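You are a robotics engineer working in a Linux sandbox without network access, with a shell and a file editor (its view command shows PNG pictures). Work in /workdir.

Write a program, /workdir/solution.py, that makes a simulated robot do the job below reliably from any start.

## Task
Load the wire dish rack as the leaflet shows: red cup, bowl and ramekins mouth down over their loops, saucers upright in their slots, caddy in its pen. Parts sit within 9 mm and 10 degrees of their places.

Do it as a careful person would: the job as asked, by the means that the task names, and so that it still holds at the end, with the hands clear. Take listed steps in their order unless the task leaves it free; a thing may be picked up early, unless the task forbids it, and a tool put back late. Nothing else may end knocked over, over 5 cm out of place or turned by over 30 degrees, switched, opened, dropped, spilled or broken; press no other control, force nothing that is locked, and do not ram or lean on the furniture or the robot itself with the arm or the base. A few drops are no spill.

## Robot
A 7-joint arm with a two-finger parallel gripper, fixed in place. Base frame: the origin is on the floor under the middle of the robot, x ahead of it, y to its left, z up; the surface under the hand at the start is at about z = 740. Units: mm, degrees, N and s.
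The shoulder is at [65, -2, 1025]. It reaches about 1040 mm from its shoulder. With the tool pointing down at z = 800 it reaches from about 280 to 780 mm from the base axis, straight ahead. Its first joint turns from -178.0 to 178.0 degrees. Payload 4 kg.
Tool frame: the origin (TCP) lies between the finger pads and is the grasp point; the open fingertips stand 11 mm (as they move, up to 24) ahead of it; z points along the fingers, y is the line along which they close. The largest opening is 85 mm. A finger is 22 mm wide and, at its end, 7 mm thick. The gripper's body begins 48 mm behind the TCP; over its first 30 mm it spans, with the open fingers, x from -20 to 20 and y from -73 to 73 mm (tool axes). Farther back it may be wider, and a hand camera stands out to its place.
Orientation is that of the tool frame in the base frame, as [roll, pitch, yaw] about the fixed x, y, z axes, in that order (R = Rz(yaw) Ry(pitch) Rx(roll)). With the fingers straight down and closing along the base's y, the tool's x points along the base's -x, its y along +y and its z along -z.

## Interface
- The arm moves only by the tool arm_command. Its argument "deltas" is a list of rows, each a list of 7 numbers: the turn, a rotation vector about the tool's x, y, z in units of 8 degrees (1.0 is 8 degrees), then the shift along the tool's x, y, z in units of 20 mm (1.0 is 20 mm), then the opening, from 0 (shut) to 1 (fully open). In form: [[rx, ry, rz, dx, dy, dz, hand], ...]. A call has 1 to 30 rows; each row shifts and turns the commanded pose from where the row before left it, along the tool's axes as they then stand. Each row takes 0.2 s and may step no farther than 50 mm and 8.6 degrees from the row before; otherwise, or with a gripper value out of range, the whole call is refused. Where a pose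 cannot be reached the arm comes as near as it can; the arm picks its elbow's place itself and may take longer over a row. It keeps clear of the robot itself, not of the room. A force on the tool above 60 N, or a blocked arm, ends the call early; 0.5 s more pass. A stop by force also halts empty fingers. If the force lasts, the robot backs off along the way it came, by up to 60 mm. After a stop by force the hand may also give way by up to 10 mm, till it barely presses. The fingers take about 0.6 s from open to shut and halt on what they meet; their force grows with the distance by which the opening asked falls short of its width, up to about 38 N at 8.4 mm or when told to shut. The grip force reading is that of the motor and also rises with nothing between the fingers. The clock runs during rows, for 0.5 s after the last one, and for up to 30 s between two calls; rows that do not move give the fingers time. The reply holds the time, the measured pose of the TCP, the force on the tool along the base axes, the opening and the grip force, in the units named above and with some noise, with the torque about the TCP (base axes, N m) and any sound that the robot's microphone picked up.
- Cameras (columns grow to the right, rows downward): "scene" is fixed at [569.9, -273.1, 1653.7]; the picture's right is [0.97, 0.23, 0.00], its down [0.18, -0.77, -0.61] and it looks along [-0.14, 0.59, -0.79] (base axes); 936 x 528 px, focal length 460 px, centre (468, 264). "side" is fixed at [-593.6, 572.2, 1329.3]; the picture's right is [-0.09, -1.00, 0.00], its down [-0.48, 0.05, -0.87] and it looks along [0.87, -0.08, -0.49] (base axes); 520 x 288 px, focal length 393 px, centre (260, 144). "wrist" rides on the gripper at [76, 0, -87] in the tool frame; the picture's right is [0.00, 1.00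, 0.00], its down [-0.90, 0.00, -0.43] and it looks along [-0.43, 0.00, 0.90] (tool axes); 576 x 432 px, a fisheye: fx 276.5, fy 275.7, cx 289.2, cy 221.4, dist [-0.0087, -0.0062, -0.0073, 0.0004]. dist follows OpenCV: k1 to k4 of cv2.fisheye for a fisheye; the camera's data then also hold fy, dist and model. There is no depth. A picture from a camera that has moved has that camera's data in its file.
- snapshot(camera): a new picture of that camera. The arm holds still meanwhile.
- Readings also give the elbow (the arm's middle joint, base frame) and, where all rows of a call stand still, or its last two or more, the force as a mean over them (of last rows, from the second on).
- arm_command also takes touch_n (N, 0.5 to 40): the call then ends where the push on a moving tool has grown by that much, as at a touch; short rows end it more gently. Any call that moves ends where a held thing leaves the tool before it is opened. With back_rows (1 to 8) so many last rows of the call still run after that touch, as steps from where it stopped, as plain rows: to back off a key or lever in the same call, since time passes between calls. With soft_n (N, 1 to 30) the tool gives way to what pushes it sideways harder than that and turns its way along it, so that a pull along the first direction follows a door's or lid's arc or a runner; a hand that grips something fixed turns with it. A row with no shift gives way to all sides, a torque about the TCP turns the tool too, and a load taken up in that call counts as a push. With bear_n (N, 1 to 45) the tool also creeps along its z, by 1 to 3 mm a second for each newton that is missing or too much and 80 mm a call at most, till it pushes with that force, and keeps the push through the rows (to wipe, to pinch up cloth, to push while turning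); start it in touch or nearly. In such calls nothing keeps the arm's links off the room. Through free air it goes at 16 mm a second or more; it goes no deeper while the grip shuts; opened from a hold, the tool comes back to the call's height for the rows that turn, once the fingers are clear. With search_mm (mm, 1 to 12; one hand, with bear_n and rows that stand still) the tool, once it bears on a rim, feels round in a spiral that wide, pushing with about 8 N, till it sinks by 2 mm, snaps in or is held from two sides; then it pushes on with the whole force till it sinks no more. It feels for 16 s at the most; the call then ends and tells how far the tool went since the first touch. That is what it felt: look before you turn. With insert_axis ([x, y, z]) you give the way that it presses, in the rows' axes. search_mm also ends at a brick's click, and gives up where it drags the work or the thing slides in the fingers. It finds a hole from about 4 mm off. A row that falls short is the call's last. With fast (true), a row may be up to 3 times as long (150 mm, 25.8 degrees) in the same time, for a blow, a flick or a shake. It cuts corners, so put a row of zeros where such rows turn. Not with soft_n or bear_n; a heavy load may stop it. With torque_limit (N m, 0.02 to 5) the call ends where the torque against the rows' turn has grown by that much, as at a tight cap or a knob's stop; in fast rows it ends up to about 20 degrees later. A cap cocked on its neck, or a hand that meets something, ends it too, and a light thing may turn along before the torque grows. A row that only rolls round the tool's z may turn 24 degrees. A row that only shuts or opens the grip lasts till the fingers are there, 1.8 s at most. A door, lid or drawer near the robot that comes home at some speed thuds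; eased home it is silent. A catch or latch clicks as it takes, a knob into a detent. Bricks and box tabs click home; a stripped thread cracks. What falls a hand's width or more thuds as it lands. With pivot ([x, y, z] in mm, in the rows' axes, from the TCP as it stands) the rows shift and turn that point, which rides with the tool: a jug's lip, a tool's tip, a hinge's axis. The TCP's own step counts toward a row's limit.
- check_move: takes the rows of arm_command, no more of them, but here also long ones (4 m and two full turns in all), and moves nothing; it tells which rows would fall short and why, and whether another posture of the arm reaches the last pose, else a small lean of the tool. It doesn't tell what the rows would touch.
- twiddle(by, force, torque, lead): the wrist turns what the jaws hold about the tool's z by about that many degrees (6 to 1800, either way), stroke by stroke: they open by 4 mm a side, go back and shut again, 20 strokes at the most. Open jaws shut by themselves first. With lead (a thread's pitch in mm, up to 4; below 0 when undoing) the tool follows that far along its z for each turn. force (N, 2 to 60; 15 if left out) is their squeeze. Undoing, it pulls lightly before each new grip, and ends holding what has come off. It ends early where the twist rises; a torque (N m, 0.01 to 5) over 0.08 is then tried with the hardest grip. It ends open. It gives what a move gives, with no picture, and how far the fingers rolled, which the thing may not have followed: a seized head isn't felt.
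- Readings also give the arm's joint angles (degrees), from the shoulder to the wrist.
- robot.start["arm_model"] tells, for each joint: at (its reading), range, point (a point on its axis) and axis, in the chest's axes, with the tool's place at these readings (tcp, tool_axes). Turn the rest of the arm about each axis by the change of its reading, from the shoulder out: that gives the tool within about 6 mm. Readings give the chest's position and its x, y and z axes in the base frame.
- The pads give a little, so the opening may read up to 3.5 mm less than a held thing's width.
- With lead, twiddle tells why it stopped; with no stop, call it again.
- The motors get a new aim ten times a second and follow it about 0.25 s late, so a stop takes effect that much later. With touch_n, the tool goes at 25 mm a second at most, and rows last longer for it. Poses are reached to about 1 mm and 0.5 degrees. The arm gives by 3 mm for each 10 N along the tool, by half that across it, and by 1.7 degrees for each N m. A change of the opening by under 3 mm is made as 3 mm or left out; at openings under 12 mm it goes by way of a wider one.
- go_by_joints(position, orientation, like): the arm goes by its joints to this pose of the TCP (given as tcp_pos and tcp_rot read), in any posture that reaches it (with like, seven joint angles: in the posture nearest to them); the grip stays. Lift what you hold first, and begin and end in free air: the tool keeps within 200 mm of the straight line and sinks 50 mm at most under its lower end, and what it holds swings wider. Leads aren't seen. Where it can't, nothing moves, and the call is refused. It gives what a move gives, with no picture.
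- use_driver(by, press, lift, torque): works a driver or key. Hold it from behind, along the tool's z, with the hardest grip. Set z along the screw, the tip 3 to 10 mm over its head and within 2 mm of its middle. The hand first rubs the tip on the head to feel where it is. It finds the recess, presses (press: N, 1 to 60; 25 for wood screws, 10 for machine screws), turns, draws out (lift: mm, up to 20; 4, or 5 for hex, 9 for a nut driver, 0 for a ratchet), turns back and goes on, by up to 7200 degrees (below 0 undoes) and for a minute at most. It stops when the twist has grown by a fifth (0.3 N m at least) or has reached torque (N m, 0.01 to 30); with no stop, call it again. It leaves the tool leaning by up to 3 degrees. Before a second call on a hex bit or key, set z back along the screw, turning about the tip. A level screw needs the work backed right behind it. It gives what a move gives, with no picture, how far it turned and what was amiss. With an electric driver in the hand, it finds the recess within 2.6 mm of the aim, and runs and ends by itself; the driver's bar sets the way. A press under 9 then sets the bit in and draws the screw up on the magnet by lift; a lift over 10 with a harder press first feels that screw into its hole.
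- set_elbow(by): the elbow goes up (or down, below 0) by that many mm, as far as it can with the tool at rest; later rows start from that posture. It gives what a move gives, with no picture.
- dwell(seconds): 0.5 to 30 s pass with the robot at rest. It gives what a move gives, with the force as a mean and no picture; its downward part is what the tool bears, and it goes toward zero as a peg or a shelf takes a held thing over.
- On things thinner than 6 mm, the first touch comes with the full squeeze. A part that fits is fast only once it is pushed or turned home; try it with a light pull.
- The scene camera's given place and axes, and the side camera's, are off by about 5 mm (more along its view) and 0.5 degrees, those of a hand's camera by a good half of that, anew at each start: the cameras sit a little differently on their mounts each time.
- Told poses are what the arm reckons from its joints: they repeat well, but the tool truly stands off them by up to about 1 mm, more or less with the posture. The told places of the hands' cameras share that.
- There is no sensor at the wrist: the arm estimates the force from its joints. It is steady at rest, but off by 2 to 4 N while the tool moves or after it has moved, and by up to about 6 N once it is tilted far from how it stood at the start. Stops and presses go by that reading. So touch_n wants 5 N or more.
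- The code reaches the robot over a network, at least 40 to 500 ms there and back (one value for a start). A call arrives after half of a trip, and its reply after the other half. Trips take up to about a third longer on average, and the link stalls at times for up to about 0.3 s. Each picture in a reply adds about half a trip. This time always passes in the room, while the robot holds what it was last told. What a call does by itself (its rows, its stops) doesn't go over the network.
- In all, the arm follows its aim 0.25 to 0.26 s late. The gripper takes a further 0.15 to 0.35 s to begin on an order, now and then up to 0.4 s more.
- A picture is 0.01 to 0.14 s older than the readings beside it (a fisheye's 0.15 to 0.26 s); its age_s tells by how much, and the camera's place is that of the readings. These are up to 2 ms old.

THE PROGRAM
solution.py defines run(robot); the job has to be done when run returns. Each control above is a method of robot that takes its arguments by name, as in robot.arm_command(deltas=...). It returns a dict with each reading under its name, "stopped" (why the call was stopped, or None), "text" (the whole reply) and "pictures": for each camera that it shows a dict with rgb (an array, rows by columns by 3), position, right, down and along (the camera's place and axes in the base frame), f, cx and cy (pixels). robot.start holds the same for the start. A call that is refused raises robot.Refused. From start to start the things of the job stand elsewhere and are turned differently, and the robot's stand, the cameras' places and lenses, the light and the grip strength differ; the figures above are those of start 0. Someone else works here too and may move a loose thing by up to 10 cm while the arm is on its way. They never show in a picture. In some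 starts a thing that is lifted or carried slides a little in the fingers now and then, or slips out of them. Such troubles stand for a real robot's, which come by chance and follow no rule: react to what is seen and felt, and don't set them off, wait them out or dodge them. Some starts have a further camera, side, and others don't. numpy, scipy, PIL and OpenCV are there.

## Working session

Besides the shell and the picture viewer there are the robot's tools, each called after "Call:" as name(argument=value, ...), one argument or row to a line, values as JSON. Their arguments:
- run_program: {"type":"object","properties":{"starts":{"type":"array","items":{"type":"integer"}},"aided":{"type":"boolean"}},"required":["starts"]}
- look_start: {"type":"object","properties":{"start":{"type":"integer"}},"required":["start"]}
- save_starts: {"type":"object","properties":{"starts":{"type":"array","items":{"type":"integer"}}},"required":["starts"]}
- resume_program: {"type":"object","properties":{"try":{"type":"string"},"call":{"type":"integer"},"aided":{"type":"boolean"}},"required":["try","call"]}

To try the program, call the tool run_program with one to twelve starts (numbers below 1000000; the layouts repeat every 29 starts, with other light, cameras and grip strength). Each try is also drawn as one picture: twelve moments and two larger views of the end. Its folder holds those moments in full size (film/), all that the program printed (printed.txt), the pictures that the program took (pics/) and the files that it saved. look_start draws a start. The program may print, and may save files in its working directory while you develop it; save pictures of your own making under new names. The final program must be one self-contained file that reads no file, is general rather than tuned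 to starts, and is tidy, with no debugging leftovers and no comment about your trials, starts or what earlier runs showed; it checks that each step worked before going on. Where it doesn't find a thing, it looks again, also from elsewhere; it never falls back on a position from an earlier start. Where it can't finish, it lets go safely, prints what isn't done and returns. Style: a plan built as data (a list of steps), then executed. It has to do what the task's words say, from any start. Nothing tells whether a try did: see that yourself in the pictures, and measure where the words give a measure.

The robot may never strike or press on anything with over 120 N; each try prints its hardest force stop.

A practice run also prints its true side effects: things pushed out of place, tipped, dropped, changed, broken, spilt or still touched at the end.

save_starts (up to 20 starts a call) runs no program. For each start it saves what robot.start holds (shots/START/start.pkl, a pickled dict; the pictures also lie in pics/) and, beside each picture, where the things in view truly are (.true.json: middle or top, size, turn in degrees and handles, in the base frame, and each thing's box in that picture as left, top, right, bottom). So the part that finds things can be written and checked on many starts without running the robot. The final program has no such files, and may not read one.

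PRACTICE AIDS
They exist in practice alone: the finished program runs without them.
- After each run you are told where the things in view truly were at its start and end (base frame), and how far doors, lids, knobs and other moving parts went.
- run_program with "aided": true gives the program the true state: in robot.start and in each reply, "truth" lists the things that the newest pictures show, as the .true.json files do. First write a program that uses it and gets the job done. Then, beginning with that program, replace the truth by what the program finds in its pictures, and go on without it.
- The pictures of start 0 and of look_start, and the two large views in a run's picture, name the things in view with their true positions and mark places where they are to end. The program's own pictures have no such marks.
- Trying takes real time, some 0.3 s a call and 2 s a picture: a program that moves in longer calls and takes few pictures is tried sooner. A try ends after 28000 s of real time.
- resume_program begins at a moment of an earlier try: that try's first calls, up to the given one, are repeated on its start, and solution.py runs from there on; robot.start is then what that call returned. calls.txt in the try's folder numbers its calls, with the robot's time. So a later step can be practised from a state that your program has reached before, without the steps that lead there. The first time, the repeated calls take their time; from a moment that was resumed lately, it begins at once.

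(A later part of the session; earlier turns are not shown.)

```bash
cd /workdir; ls; wc -l src/*.py dev/*.py; cat mk.sh
```

```text
camlib.py
col.py
dev
devlib.py
dry.py
ed.py
fitprof.py
fitrack.py
hist.py
lg.sh
maps.py
mk.sh
mont.py
o.txt
o1.txt
o2.txt
pics
runs
shots
solution.py
src
src_v1
start0
summ.py
sweep.py
t1.py
t10.py
t11.py
t12.py
t13.py
t14.py
t2.py
t3.py
t4.py
t5.py
t6.py
t7.py
t8.py
t9.py
t_chain.py
t_fit.py
top.py
v
   89 src/10_geometry.py
  245 src/20_shapes.py
  219 src/30_view.py
   77 src/40_chain.py
  200 src/50_plan.py
   65 src/60_arm.py
  151 src/65_find.py
  110 src/70_scene.py
   71 src/75_steps.py
  411 src/80_job.py
   41 dev/base.py
   29 dev/ex1.py
   55 dev/ex2.py
  109 dev/ex3.py
   25 dev/ex4.py
   69 dev/hook.py
 1966 total
cat src/*.py dev/hook.py > solution.py
```

```bash
cd /workdir; cat src/10_geometry.py src/20_shapes.py
```

```text
import copy
import itertools
import math
from dataclasses import dataclass, field

import cv2
import numpy as np
from scipy.sparse import csr_matrix
from scipy.sparse.csgraph import dijkstra
from scipy.spatial.transform import Rotation

# ---------------------------------------------------------------- geometry

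X, Y, Z = np.eye(3)


def unit(v):
    v = np.asarray(v, float)
    return v / (np.linalg.norm(v, axis=-1, keepdims=True) + 1e-12)


def pose(R=None, p=(0, 0, 0)):
    T = np.eye(4)
    if R is not None:
        T[:3, :3] = R
    T[:3, 3] = p
    return T


def shift(x, y, z):
    return pose(None, (x, y, z))


def raised(T, mm):
    return shift(0, 0, mm) @ T


def turn(axis, degrees):
    return pose(Rotation.from_rotvec(unit(axis) * math.radians(degrees)).as_matrix())


def inverse(T):
    return pose(T[:3, :3].T, -T[:3, :3].T @ T[:3, 3])


def apply(T, points):
    """Points (n, 3) carried by one pose or by a stack of poses."""
    return points @ np.swapaxes(T[..., :3, :3], -1, -2) + T[..., None, :3, 3]


def angle(a, b):
    return math.degrees(math.acos(np.clip(unit(a) @ unit(b), -1, 1)))


def heading(v):
    return math.degrees(math.atan2(v[1], v[0]))


def swing(a, b):
    """The shortest turn that takes direction a to direction b."""
    axis = np.cross(a, b)
    if np.linalg.norm(axis) < 1e-9:
        axis = np.cross(a, X if abs(unit(a)[0]) < 0.9 else Y)
    return turn(axis, angle(a, b))


def rotvec(A, B):
    """The turn from pose A to pose B, in A's axes (radians)."""
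    return Rotation.from_matrix(A[:3, :3].T @ B[:3, :3]).as_rotvec()


def between(A, B, mm, degrees, fewest=1):
    """Poses from A (left out) to B in even steps no longer than the given ones."""
    w, d = rotvec(A, B), B[:3, 3] - A[:3, 3]
    n = max(1, fewest, math.ceil(np.linalg.norm(d) / mm), math.ceil(math.degrees(np.linalg.norm(w)) / degrees))
    s = np.arange(1, n + 1)[:, None] / n
    out = np.tile(np.eye(4), (n, 1, 1))
    out[:, :3, :3] = A[:3, :3] @ Rotation.from_rotvec(s * w).as_matrix()
    out[:, :3, 3] = A[:3, 3] + s * d
    return out


def corners(lo, hi):
    return np.array([[x, y, z] for x in (lo[0], hi[0]) for y in (lo[1], hi[1]) for z in (lo[2], hi[2])], float)


def tool_pose(reading):
    return pose(Rotation.from_euler('xyz', reading['tcp_rot'], degrees=True).as_matrix(), reading['tcp_pos'])


# ---------------------------------------------------------------- shapes (mm)

TABLE_Z = 740.0
TABLE_HALF = np.array([600.0, 350.0])


def circle(radius, count):
    t = np.arange(count) * 2 * np.pi / count
    return radius * np.c_[np.cos(t), np.sin(t)]


def join(across, along):
    """The distance to a body from the distances to its side and to its ends; below 0 inside."""
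    return np.hypot(np.maximum(across, 0), np.maximum(along, 0)) + np.minimum(np.maximum(across, along), 0)


class Lathe:
    """A round dish: the origin is the middle of its base, z points to its mouth."""

    colour, marks = 'red', []

    def __init__(self, name, profile):
        self.name = name
        self.profile = np.array(profile, float)
        self.radius, self.height = self.profile.max(0)
        outline = np.vstack([[0, 0], self.profile, [0, self.height]])
        sides = np.diff(outline, axis=0)
        normals = unit(sides[:, ::-1] * [1, -1])
        wall, rings = [], []
        for k in range(1, len(sides)):
            count = round(np.linalg.norm(sides[k]) / 3) if k < len(sides) - 1 else 0
            wall += [[*(outline[k] + sides[k] * (i + 0.5) / count), *normals[k]] for i in range(count)]
            if sides[k - 1, 0] * sides[k, 1] > sides[k - 1, 1] * sides[k, 0]:
                steps = np.linspace(0, 2 * np.pi, int(outline[k, 0] * 2), endpoint=False)
                rings += [[*outline[k], *normals[k - 1], *normals[k], t] for t in steps]
        self.wall, self.rings = np.array(wall), np.array(rings)
        self.hull = self.ring_points(np.unique(np.r_[self.profile[:, 1], np.arange(0, self.height, 12)]), 24, 0)
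        self.core = self.ring_points(np.linspace(3, self.height - 3, 5), 8, 4)
        self.lies = {'up': np.eye(4), 'down': turn(Y, 180)}
        if self.height > self.radius:
            self.lies['side'] = turn(Y, -heading(self.profile[-2] - self.profile[1]))

    def radius_at(self, h):
        return np.interp(h, self.profile[:, 1], self.profile[:, 0])

    def ring_points(self, heights, count, inset):
        return np.vstack([np.c_[circle(self.radius_at(h) - inset, count), np.full(count, h)] for h in heights])

    def distance(self, P):
        """About how far points (own axes) lie outside the filled dish; below 0 inside."""
        across = (np.hypot(P[..., 0], P[..., 1]) - self.radius_at(P[..., 2])) * 0.9
        return join(across, np.maximum(-P[..., 2], P[..., 2] - self.height))

    def contour(self, eye):
        """Points of the outline as seen from the eye, and their outward normals (own axes)."""
        def spin(r, h, t):
            return np.c_[r * np.cos(t), r * np.sin(t), h]

        r, h, nr, nh = self.wall.T
        c = (r - nh * (eye[2] - h) / nr) / (math.hypot(*eye[:2]) + 1e-9)
        r, h, nr, nh = np.tile(self.wall[abs(c) < 1], (2, 1)).T
        t = np.arccos(c[abs(c) < 1])
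        t = math.atan2(eye[1], eye[0]) + np.r_[t, -t]
        P, N = spin(r, h, t), spin(nr, nh, t)
        r, h, ar, ah, br, bh, t = self.rings.T
        Q, A, B = spin(r, h, t), spin(ar, ah, t), spin(br, bh, t)
        a, b = ((eye - Q) * A).sum(1), ((eye - Q) * B).sum(1)
        P = np.vstack([P, Q[a * b < 0]])
        N = np.vstack([N, unit(A * abs(b)[:, None] + B * abs(a)[:, None])[a * b < 0]])
        rays = (P + N)[:, None] + unit(P - eye)[:, None] * np.linspace(-130, 130, 53)[:, None]
        clear = self.distance(rays).min(1) > -0.5
        return P[clear], N[clear]


def rounded_box(half, radius, z):
    """The corners of a level outline that is a rectangle with rounded corners."""
    t = np.radians([90 * k + a for k in range(4) for a in (0, 30, 60, 90)])
    signs = np.repeat([[1, 1], [-1, 1], [-1, -1], [1, -1]], 4, axis=0)
    return np.c_[signs * np.subtract(half, radius) + radius * np.c_[np.cos(t), np.sin(t)], np.full(16, z)]


def dotted(a, b):
    return np.linspace(a, b, 2 * max(1, round(math.dist(a, b) / 2.5)) + 1)[1::2]


class Patches:
    """The borders of dark patches in one face of the caddy; they run anticlockwise as seen from outside."""

    colour = 'dark'

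    def __init__(self, outlines, face, keep=lambda p: True):
        rows = np.array([[*p, *unit(b - a)] for outline in outlines for a, b in zip(outline, np.roll(outline, -1, axis=0))
                         for p in dotted(a, b) if keep(p)])
        self.points, self.tangents, self.face = rows[:, :3], rows[:, 3:], face

    def contour(self, eye):
        seen = unit(eye - self.points) @ self.face > 0.25
        return self.points[seen], unit(np.cross(self.tangents, eye - self.points))[seen]


class Crate:
    """The caddy: a tapered box, long along y, with a tab across its middle and dark slots on its long sides."""

    name, colour = 'caddy', 'slate'
    rim, height, tab, radius = 74.5, 98.0, 25.0, 57.0

    def __init__(self):
        low, high = rounded_box((25.7, 47), 5, 0), rounded_box((28, 50.2), 5, self.rim)
        sides = unit(np.cross(np.roll(low, -1, axis=0) - low, high - low))
        edges = []
        for k in range(len(low)):
            for a, b, normals in ((low[k - 1], low[k], (-Z, sides[k - 1])), (high[k - 1], high[k], (Z, sides[k - 1])),
                                  (low[k], high[k], (sides[k - 1], sides[k]))):
                edges += [[*p, *normals[0], *normals[1]] for p in dotted(a, b)]
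        self.edges = np.array(edges)
        slots = np.array([[(25.7 + (z + dz) / 32, y + dy, z + dz) for dy, dz in ((-3, 0), (3, 0), (3, 19.6), (-3, 19.6))]
                          for y in np.arange(-3.5, 4) * 10.75 for z in (14.4, 40)])
        self.marks = [Patches([rounded_box((25, 47.2), 4, self.rim)], Z, lambda p: abs(p[1]) > 7),
                      Patches(slots, X), Patches(slots * [-1, -1, 1], -X)]
        self.lies = {'up': np.eye(4), 'side': turn(Y, -88.2), 'end': turn(X, 87.5), 'down': turn(X, 155)}
        self.hull = np.vstack([low, high, self.edges[::9, :3], corners((-self.tab, -2, 90), (self.tab, 2, self.height))])
        self.core = np.array([[x, y, z] for x in (-20, 20) for y in (-40, -14, 14, 40) for z in (6, 36, 66)], float)

    def distance(self, P):
        return np.minimum(box_distance(P, (-28, -50, 0), (28, 50, self.rim)),
                          box_distance(P, (-self.tab, -2, 0), (self.tab, 2, self.height)))

    def contour(self, eye):
        P, A, B = self.edges[:, :3], self.edges[:, 3:6], self.edges[:, 6:]
        a, b = ((eye - P) * A).sum(1), ((eye - P) * B).sum(1)
        return P[a * b < 0], unit(A * abs(b)[:, None] + B * abs(a)[:, None])[a * b < 0]


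def box_distance(P, lo, hi):
    d = np.maximum(np.subtract(lo, P), P - np.asarray(hi))
    return np.linalg.norm(np.maximum(d, 0), axis=-1) + np.minimum(d.max(-1), 0)


class Rack:
    """The rack: x runs from the cup's end to the caddy's, y toward the slots, z up from the table."""

    name, colour, marks = 'rack', 'wire', []
    floor, rim, height = 12.0, 42.0, 84.0
    dividers = (-32.0, 1.6, 33.1, 66.8)
    loops = ((-103, -48, 46, 37.5, 25.5), (-125, 73, 82, 19, 15.5), (25, -75, 33.5, 15.3, 12), (115, -75, 33.5, 15.3, 12))
    blocks = [((-183, -128, 0), (183, 128, 12)),
              ((-183, -128, 0), (183, -122, 45)), ((-183, 122, 0), (183, 128, 45)),
              ((-183, -128, 0), (-177, 128, 45)), ((177, -128, 0), (183, 128, 45)),
              ((-34, -13, 0), (69, 117, 82)), ((99, -4, 0), (167, 108, 38))]
    blocks += [((x - r, y - r, 0), (x + r, y + r, z + 2)) for x, y, z, r, _ in loops]
    hull = corners((-183, -128, 0), (183, 128, height))

    def __init__(self, *groups):
        """Only the named groups of wires are looked for in pictures."""
        wires = [('floor', (14 * k, -110, 10), (14 * k, 110, 10), 1.8) for k in range(-12, 13)]
        wires += [('floor', (-170, y, 6.5), (170, y, 6.5), 1.8) for y in (-69, -23, 23, 69)]
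        wires += [('rim', (-168, y, self.rim), (168, y, self.rim), 3) for y in (-125, 125)]
        wires += [('rim', (x, -112, self.rim), (x, 112, self.rim), 3) for x in (-180, 180)]
        wires += [('fittings', (x, 0, 80), (x, 104, 80), 2) for x in self.dividers]
        wires += [('fittings', (x, 8, 35.5), (x, 98, 35.5), 2) for x in (101.3, 164.6)]
        wires += [('fittings', (108, y, 35.5), (158, y, 35.5), 2) for y in (-1.7, 106)]
        for x, y, z, _, r in self.loops:
            wires += [('fittings', (x - r + 3, y - s * (r - 3), z), (x + r - 3, y + s * (r - 3), z), 2) for s in (-1, 1)]
        rows = np.array([[*p, *unit(np.subtract(b, a)), radius] for group, a, b, radius in wires if group in groups
                         for p in np.linspace(a, b, int(math.dist(a, b) / (12 if group == 'floor' else 4)))])
        self.points, self.tangents, self.radii = rows[:, :3], rows[:, 3:6], rows[:, 6]

    def distance(self, P):
        return np.min([box_distance(P, lo, hi) for lo, hi in self.blocks], axis=0)

    def contour(self, eye):
        return self.points, unit(np.cross(self.tangents, self.points - eye))


class Prism:
    """An upright convex prism that is only to be kept clear of; its broad side toward the robot may lean back."""

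    name = 'obstacle'

    def __init__(self, points, low, high, lean=0.0):
        outline = cv2.convexHull(np.asarray(points, np.float32))[:, 0].astype(float)
        sides = (np.roll(outline, -1, axis=0) - outline)[:, ::-1] * [1, -1]
        self.normals = np.vstack([unit(sides), circle(1, 16)])
        self.limits = (outline @ self.normals.T).max(0)
        self.leans = lean * np.maximum(0, self.normals @ unit(sides[(sides @ outline.mean(0)).argmin()]))
        self.low, self.high = low, high
        self.hull = np.array([[*p, z] for p in outline for z in (low, high)])

    def distance(self, P):
        up = np.clip(P[..., 2:], self.low, self.high) - self.low
        across = ((P[..., :2] @ self.normals.T - self.limits + up * self.leans) / np.hypot(1, self.leans)).max(-1)
        return join(across, np.maximum(self.low - P[..., 2], P[..., 2] - self.high))


@dataclass(eq=False)
class Thing:
    shape: object
    T: np.ndarray

    @property
    def middle(self):
        return apply(self.T, np.array([[0, 0, self.shape.height / 2]]))[0]


def resting(shape, lie):
    """A shape's pose as it rests with its middle over the origin; on its 'side' x is upward, on its 'end' y."""
    R = shape.lies[lie]
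    return shift(*(-R[:2, 2] * shape.height / 2), -apply(R, shape.hull)[:, 2].min()) @ R


SAUCER = Lathe('saucer', [(24, 0), (26, 3), (41, 7), (51.5, 15.5), (55, 22), (56.8, 24), (56.5, 26)])
CUP = Lathe('cup', [(27.9, 0), (30.2, 2.1), (31.7, 12), (32.9, 50), (35.6, 141), (36.1, 146)])
BOWL = Lathe('bowl', [(26.9, 0), (29.4, 2.5), (30.3, 12), (33.3, 22), (36.9, 33), (56.3, 75), (63.3, 86.4), (63.7, 89)])
RAMEKIN = Lathe('ramekin', [(24.4, 0), (25.9, 2.5), (26.5, 10), (28.1, 33), (29, 38), (29, 42)])
CADDY = Crate()
RACK, RACK_TOP = Rack('floor', 'rim', 'fittings'), Rack('rim', 'fittings')
RACK_RIM, RACK_FITTINGS = Rack('rim'), Rack('fittings')
MAST = np.array([-55.0, 180.0])
STAND = [Thing(Prism(MAST + circle(radius, 16), low, high), np.eye(4)) for radius, low, high in ((28, 700, 1400), (85, 1400, 1600))]


def finger_lead(opening):
    """How much farther the fingertips stand out at this opening than when fully open."""
    return math.sqrt(57.15 ** 2 - (opening / 2 - 4.9) ** 2) - 43.0


def hand_balls(opening):
    """The hand and wrist as balls (x, y, z, radius) in the tool's axes."""
    y, z, shut = opening / 2, finger_lead(opening), 1 - opening / 85
    finger = [(x, y + 3.5, z + k, 3.5) for x in (-7.5, 0, 7.5) for k in (7.5, -1, -10, -20)]
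    finger += [(x, y + k, z + 10, 1) for x in (-9.5, 9.5) for k in (1, 6)]
    finger += [(0, y + 7, z + k, 7.5) for k in (-1, -10, -20)]
    finger += [(x, y + k, z - 34, 9) for x in (-6, 6) for k in (8, 22)]
    finger += [(x, *p, 8) for x in (-12, 12) for p in np.linspace((y + 8, z - 35), (13, -76), 4)[:3]]
    knuckle = (63 - 10 * shut ** 2, -85 + 21 * shut)
    finger += [(x, *p, 9.5) for x in (-5, 5) for p in np.linspace((y + 23, z - 38), knuckle, 4)[1:]]
    finger = np.array(finger)
    body = [(0, k, -64, 17) for k in (-11, 11)] + [(0, k, -80, 20) for k in (-22, 0, 22)]
    body += [(26 * math.cos(t), 26 * math.sin(t), -110, 12) for t in np.arange(8) * math.pi / 4]
    body += [(77, 0, -98, 19), (48, 0, -113, 8)] + [(x, k, -150, 14) for x in (48, 63) for k in (-33, -11, 11, 33)]
    body += [(-41, k, h, 13) for k in (-6, 6) for h in (-91, -107)]
    body += [(0, 0, h, 39) for h in (-135, -165, -200, -235)] + [(0, 0, h, 52) for h in (-275, -310)]
    return np.vstack([finger, finger * [1, -1, 1, 1], body])
```

```bash
cd /workdir; cat src/30_view.py src/40_chain.py
```

```text
# ---------------------------------------------------------------- pictures

class Camera:
    """What is learnt about one camera: how it really sits on its mount, and its colours."""

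    def __init__(self):
        self.mount, self.slack = np.eye(4), 6.0
        self.tones = np.array([[-0.43, -1.0], [-0.1, -0.15]])

    def learn_tones(self, rgb):
        """Follows the tints of wood and of grey things (logs of g/r and b/r)."""
        p = rgb[::3, ::3].reshape(-1, 3)
        p = np.log(p[(p.sum(1) > 130) & (p.max(1) < 245)] + 1)
        tint, tones = p[:, 1:] - p[:, :1], self.tones.copy()
        for reach in (0.45, 0.3, 0.2, 0.15):
            far = np.linalg.norm((tint - tones[:, None]) * np.array([[[1.6, 0.7]], [[1.3, 1.0]]]), axis=2)
            near = [(far[k] < reach) & (far[k] < far[1 - k]) for k in (0, 1)]
            if min(n.sum() for n in near) < 600:
                return
            tones = np.array([np.median(tint[n], axis=0) for n in near])
        self.tones = tones


class View:
    """One picture with its camera's geometry and the colour maps that the fits use."""

    def __init__(self, picture, camera, robot_balls):
        self.camera = camera
        axes = np.array([picture['right'], picture['down'], picture['along']], float).T
        self.told = pose(Rotation.from_matrix(axes).as_matrix(), picture['position'])
        self.focal = np.array([picture['f'], picture.get('fy', picture['f'])])
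        self.bend = picture['dist'] if picture.get('model') == 'fisheye' else None
        self.centre = np.array([picture['cx'], picture['cy']]) - 0.5
        self.raw = np.asarray(picture['rgb'])
        rgb = cv2.GaussianBlur(self.raw[..., :3].astype(np.float32), (0, 0), 0.7)
        camera.learn_tones(rgb)
        wood, grey = np.exp(np.c_[[0, 0], camera.tones]).astype(np.float32)
        r, g, b = (rgb / grey).transpose(2, 0, 1)
        wood = wood / grey
        k = (wood[1] - wood[2]) / (1 - wood[2])
        self.rose = k * r + (1 - k) * b - g
        self.red = np.where(r > b, self.rose / (r + 10), 0).astype(np.float32)
        self.wood = np.where(self.red < 0.06, (g - b) / (r + 10) / (wood[1] - wood[2]), 0).astype(np.float32)
        self.blue = np.ascontiguousarray(b)
        self.level = float(np.median(r[self.wood > 0.6])) if (self.wood > 0.6).any() else 110.0
        self.slate = 1 - np.clip(np.max([self.wood, self.red / 0.15, (b / self.level - 0.8) / 0.4], axis=0), 0, 1)
        self.inside = {'red': (self.red > 0.07).astype(np.float32), 'slate': (self.slate > 0.5).astype(np.float32)}
        self.lens = np.ones(r.shape, np.float32)
        if self.bend is not None:
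            v, u = np.indices(r.shape)
            self.lens[np.hypot(u - self.centre[0], v - self.centre[1]) > r.shape[1] * 0.485] = 0
        self.balls = robot_balls
        self.open = self.without([]).open

    @property
    def eye(self):
        return (self.told @ self.camera.mount)[:3, 3]

    def project(self, P):
        T = self.told @ self.camera.mount
        d = (P - T[:3, 3]) @ T[:3, :3]
        if self.bend is None:
            return self.centre + self.focal * d[..., :2] / np.maximum(d[..., 2:], 1e-3)
        r = np.hypot(d[..., :1], d[..., 1:2]) + 1e-9
        t = np.minimum(np.arctan2(r, d[..., 2:]), 1.4)
        k, t2 = self.bend, t * t
        return self.centre + self.focal * d[..., :2] / r * t * (1 + t2 * (k[0] + t2 * (k[1] + t2 * (k[2] + t2 * k[3]))))

    def without(self, things):
        """The same view, with the places where the robot and these things show counted as hidden."""
        view = copy.copy(self)
        view.open = self.lens.copy()
        far = np.linalg.norm(self.balls[:, :3] - self.eye, axis=1)
        for (u, v), radius, d in zip(self.project(self.balls[:, :3]), self.balls[:, 3], far):
            if d > 2.5 * radius and max(abs(u), abs(v)) < 3000:
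                cv2.circle(view.open, (round(u), round(v)), round(self.focal[0] * (radius + self.camera.slack) / d + 1), 0, -1)
        for thing in things:
            P = apply(thing.T, thing.shape.hull)
            P = P[unit(P - self.eye) @ self.told[:3, 2] > -0.2]
            if len(P):
                outline = cv2.convexHull(np.clip(self.project(P), -3000, 3000).round().astype(np.int32))
                cv2.fillConvexPoly(view.open, outline, 0)
                cv2.polylines(view.open, [outline], True, 0, 4)
        return view

    @staticmethod
    def read(image, uv):
        flat = np.clip(uv, -9, 9000).reshape(-1, 2).astype(np.float32)
        pad = np.zeros((-len(flat) % 1000, 2), np.float32)
        if not len(flat):
            return np.zeros(uv.shape[:-1], np.float32)
        values = cv2.remap(image, np.vstack([flat, pad]).reshape(-1, 1000, 2), None, cv2.INTER_LINEAR)
        return values.ravel()[:len(flat)].reshape(uv.shape[:-1])

    def offsets(self, shape, P, N, reach):
        """Along each normal, how far the edge or wire is seen from its point; which were found, which could be."""
        uv = self.project(P)
        way = self.project(P + N) - uv
        scale = np.linalg.norm(way, axis=1) + 1e-9
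        span = max(2.0, min(40.0, round(reach * float(np.median(scale)))))
        steps = np.arange(-span, span + 0.1, 0.5)

        def along(image, extra):
            t = steps + np.reshape(extra, (-1, 1))
            return self.read(image, uv[:, None] + (way / scale[:, None])[:, None] * t[..., None])

        if shape.colour == 'wire':
            w = shape.radii * scale
            left, right = along(self.blue, -w - 1.5), along(self.blue, w + 1.5)
            score = (along(self.blue, -w / 2) + along(self.blue, w / 2)) / 2 - (np.maximum(left, right) + (left + right) / 2) / 2
            good = score > 0.1 * self.level
        elif shape.colour == 'red':
            score = along(self.rose, -1.2) - along(self.rose, 1.2)
            inner, outer = along(self.red, -2.5), along(self.red, 2.5)
            good = (inner > 0.07) & (outer < 0.075) & (inner - outer > 0.05)
        elif shape.colour == 'dark':
            inner, outer = along(self.blue, -1.5), along(self.blue, 1.5)
            score = (outer - inner) / (outer + inner + 0.2 * self.level)
            good = (score > 0.04) & (inner < 0.55 * self.level) & (outer < 0.95 * self.level)
        else:
            score = along(self.slate, -1.2) - along(self.slate, 1.2)
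            inner = np.minimum(along(self.slate, -2.5), along(self.slate, -4.5))
            good = (inner > 0.45) & (inner - along(self.slate, 2) > 0.3)
        free = along(self.open, 2) > 0.99
        score = np.where(good & free, np.maximum(score, 1e-6), 0)
        k = np.clip((score * (1 - 0.5 * (steps / span) ** 2)).argmax(1), 1, len(steps) - 2)
        rows = np.arange(len(k))
        for _ in range(2):
            k = np.clip(k + np.argmax([score[rows, k - 1], score[rows, k], score[rows, k + 1]], axis=0) - 1, 1, len(steps) - 2)
        a, b, c = score[rows, k - 1], score[rows, k], score[rows, k + 1]
        found = (b > 0) & (b >= a) & (b >= c)
        fine = np.where((a > 0) & (c > 0), (c - a) / (2 * np.maximum(2 * b - a - c, 1e-6)), 0)
        return (steps[k] + 0.5 * np.clip(fine, -0.5, 0.5)) / scale, found, free[:, len(steps) // 2], scale


def nudge(T, twist, about):
    """T shifted and turned by a twist given in the axes of, and about, another pose."""
    return about @ pose(Rotation.from_rotvec(twist[3:]).as_matrix(), twist[:3]) @ inverse(about) @ T


def pulls(shape, T, view, reach):
    """Outline points and normals, how far out the view shows them, and how much each counts."""
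    P, N = shape.contour(apply(inverse(T), view.eye[None])[0])
    P, N = apply(T, P), N @ T[:3, :3].T
    if not len(P):
        return P, N, np.zeros(0), np.zeros(0), np.zeros(3)
    off, found, free, scale = view.offsets(shape, P, N, reach)
    noise = 0.4 + 0.5 / scale
    weight = found / noise ** 2 / (1 + (off / np.maximum(noise, reach / 3)) ** 2) ** 2 * min(1, 60 / len(P))
    return P, N, off, weight, np.array([(found & free & (abs(off) < 2.2 * noise)).sum(), free.sum(), len(P)])


def levers(P, N, frame):
    """How far points move along their normals for a twist in the axes of a frame."""
    return np.hstack([N @ frame[:3, :3], np.cross(P - frame[:3, 3], N) @ frame[:3, :3]])


@dataclass
class Fit:
    T: np.ndarray
    support: float
    visible: float


def fit(shape, T, views, doubt, about=None, reaches=(12, 8, 5, 3, 2, 2)):
    """Moves a shape till its outline or wires lie on what the views show.

    doubt tells how far it may be off (mm and radians) along and about the axes of `about`.
    Support is the share of the visible outline that was found.
    """
    about = pose(None, Thing(shape, T).middle) if about is None else about
    stiff = 1 / np.maximum(doubt, 1e-6) ** 2
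    start, state = T, np.zeros(6)
    for reach in reaches:
        H, g, counts = np.diag(stiff), -stiff * state, 0
        for view, aspect in itertools.product(views, [shape] + shape.marks * (reach <= 5)):
            P, N, off, weight, count = pulls(aspect, T, view, reach)
            J = levers(P, N, about @ shift(*state[:3]))
            H, g, counts = H + J.T @ (J * weight[:, None]), g + J.T @ (weight * off), counts + count
        state = state + np.linalg.solve(H, g)
        T = nudge(start, state, about)
    return Fit(T, counts[0] / max(counts[1], 1), counts[1] / counts[2])


def refit(shape, T, views, doubt, about=None):
    """The best of fits that begin ever farther round T; the search ends at one that is well borne out."""
    about = pose(None, Thing(shape, T).middle) if about is None else about
    best = fit(shape, T, views, doubt, about, (4, 3, 2, 2))
    steps = [row for row in np.diag(doubt) if row[:3].sum() > 3 or row[3:].sum() > 0.1]
    for twist in [np.zeros(6)] + [k * step for k in (1, -1, 2.2, -2.2) for step in steps]:
        if best.support > 0.88 or best.visible < 0.1:
            break
        other = fit(shape, nudge(T, twist, about), views, doubt, about)
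        if other.support > best.support + 0.05 and other.visible > 0.7 * best.visible:
            best = other
    return best


def calibrate(things, views, reaches):
    """Corrects the camera's mount, and the places of things on the table, till the views agree."""
    camera = views[0].camera
    doubts = [[3, 3, 6, 0.006, 0.006, 0.006]] + [[20, 20, 0.3, 0, 0, 0.1 * (t.shape.colour != 'red')] for t in things]
    stiff = 1 / np.maximum(np.ravel(doubts), 1e-6) ** 2
    for reach in reaches:
        state = np.r_[camera.mount[:3, 3], rotvec(np.eye(4), camera.mount), np.zeros(6 * len(things))]
        state[8::6] = [thing.T[2, 3] - TABLE_Z for thing in things]
        H, g = np.diag(stiff), -stiff * state
        for k, thing in enumerate(things):
            for view in views:
                P, N, off, weight, _ = pulls(thing.shape, thing.T, view, reach)
                J = np.zeros((len(P), len(state)))
                J[:, :6] = -levers(P, N, view.told @ camera.mount)
                J[:, 6 * k + 6:6 * k + 12] = levers(P, N, pose(None, thing.T[:3, 3]))
                H, g = H + J.T @ (J * weight[:, None]), g + J.T @ (weight * off)
        step = np.linalg.solve(H, g).reshape(-1, 6)
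        camera.mount = camera.mount @ nudge(np.eye(4), step[0], np.eye(4))
        for thing, twist in zip(things, step[1:]):
            thing.T = nudge(thing.T, twist, pose(None, thing.T[:3, 3]))

# ---------------------------------------------------------------- the arm's kinematics

class Chain:
    """Forward and inverse kinematics, for stacks of postures (radians)."""

    def __init__(self, start):
        model = start['arm_model']
        chest = pose(np.array(start['chest axes']).T, start['chest position'])
        self.at = np.radians(model['at'])
        self.low, self.high = np.radians(model['range']).T
        self.axes = unit(np.array(model['axis']) @ chest[:3, :3].T)
        self.points = apply(chest, np.array(model['point'], float))
        self.tool = tool_pose(start)
        self.skew = np.cross(self.axes[:, None, :], -np.eye(3))
        self.hub = np.array([*self.points[0, :2], self.points[1, 2]])

    def forward(self, q):
        """The tool's poses, and each joint's axis and point."""
        n = len(q)
        R, p = np.tile(np.eye(3), (n, 1, 1)), np.zeros((n, 3))
        axes, points = np.empty((n, 7, 3)), np.empty((n, 7, 3))
        sin, cos = np.sin(q - self.at)[..., None, None], np.cos(q - self.at)[..., None, None]
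        for j, K in enumerate(self.skew):
            axes[:, j], points[:, j] = R @ self.axes[j], R @ self.points[j] + p
            R = R @ (np.eye(3) + sin[:, j] * K + (1 - cos[:, j]) * (K @ K))
            p = points[:, j] - R @ self.points[j]
        T = np.tile(np.eye(4), (n, 1, 1))
        T[:, :3, :3], T[:, :3, 3] = R @ self.tool[:3, :3], R @ self.tool[:3, 3] + p
        return T, axes, points

    def solve(self, q, goal, rounds):
        """The postures next to q that reach the goal poses, and by how much they miss (mm)."""
        for k in range(rounds + 1):
            T, axes, points = self.forward(q)
            w = Rotation.from_matrix(goal[..., :3, :3] @ np.swapaxes(T[:, :3, :3], 1, 2)).as_rotvec()
            error = np.hstack([(goal[..., :3, 3] - T[:, :3, 3]) / 300, w])
            if k == rounds:
                return q, np.linalg.norm(error, axis=1) * 300
            J = np.concatenate([np.cross(axes, T[:, None, :3, 3] - points) / 300, axes], axis=2)
            step = (J @ np.linalg.solve(np.swapaxes(J, 1, 2) @ J + 4e-4 * np.eye(6), error[..., None]))[..., 0]
            q = q + step / np.maximum(1, abs(step).max(1, keepdims=True) / 0.5)

    def postures(self, T, swivel):
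        """Postures for tool poses, with the elbow swung out of the upright plane by swivel (radians)."""
        upper, fore = np.linalg.norm(self.points[[3, 5]] - self.points[[1, 3]], axis=1)
        wrist = self.wrist(T) - self.hub
        d = np.linalg.norm(wrist, axis=1, keepdims=True)
        u = wrist / d
        v = unit(Z - u * u[:, 2:])
        cos = np.clip((upper ** 2 + d ** 2 - fore ** 2) / (2 * upper * d), -1, 1)
        arm = cos * u + np.sqrt(1 - cos ** 2) * (np.cos(swivel)[:, None] * v + np.sin(swivel)[:, None] * np.cross(u, v))
        q = np.zeros((len(T), 7))
        q[:, 0], q[:, 1] = np.arctan2(arm[:, 1], arm[:, 0]), np.arccos(arm[:, 2])
        f = Rotation.from_euler('ZY', q[:, :2]).inv().apply(unit(wrist - upper * arm))
        q[:, 2], q[:, 3] = -np.arctan2(f[:, 1], f[:, 0]), np.arccos(np.clip(f[:, 2], -1, 1))
        R = (Rotation.from_euler('ZY', q[:, :2]) * Rotation.from_euler('ZY', q[:, 2:4] * [-1, 1])).inv().as_matrix()
        R = R @ T[:, :3, :3] * [-1, -1, 1]
        q[:, 4], q[:, 5] = -np.arctan2(R[:, 1, 2], R[:, 0, 2]), np.arccos(np.clip(R[:, 2, 2], -1, 1))
        q[:, 6] = -np.arctan2(R[:, 2, 1], -R[:, 2, 0])
        return self.solve(q, T, 3)

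    def wrist(self, T):
        return T[..., :3, 3] - T[..., :3, 2] * np.linalg.norm(self.tool[:3, 3] - self.points[5])

    def room(self, q):
        """Degrees left to the nearest joint limit; a straight elbow or wrist counts as one."""
        low, high = self.low.copy(), self.high.copy()
        low[[3, 5]] = np.radians([12, 0])
        return np.degrees(np.minimum(q - low, high - q).min(-1))

    @staticmethod
    def link_balls(points):
        """The upper arm and the forearm as balls."""
        s = np.linspace(0, 1, 9)[1:, None]
        centres = np.concatenate([points[:, None, a] + s * (points[:, None, b] - points[:, None, a]) for a, b in ((1, 3), (3, 5))], axis=1)
        return np.concatenate([centres, np.full(centres.shape[:2] + (1,), 55.0)], axis=2)
```

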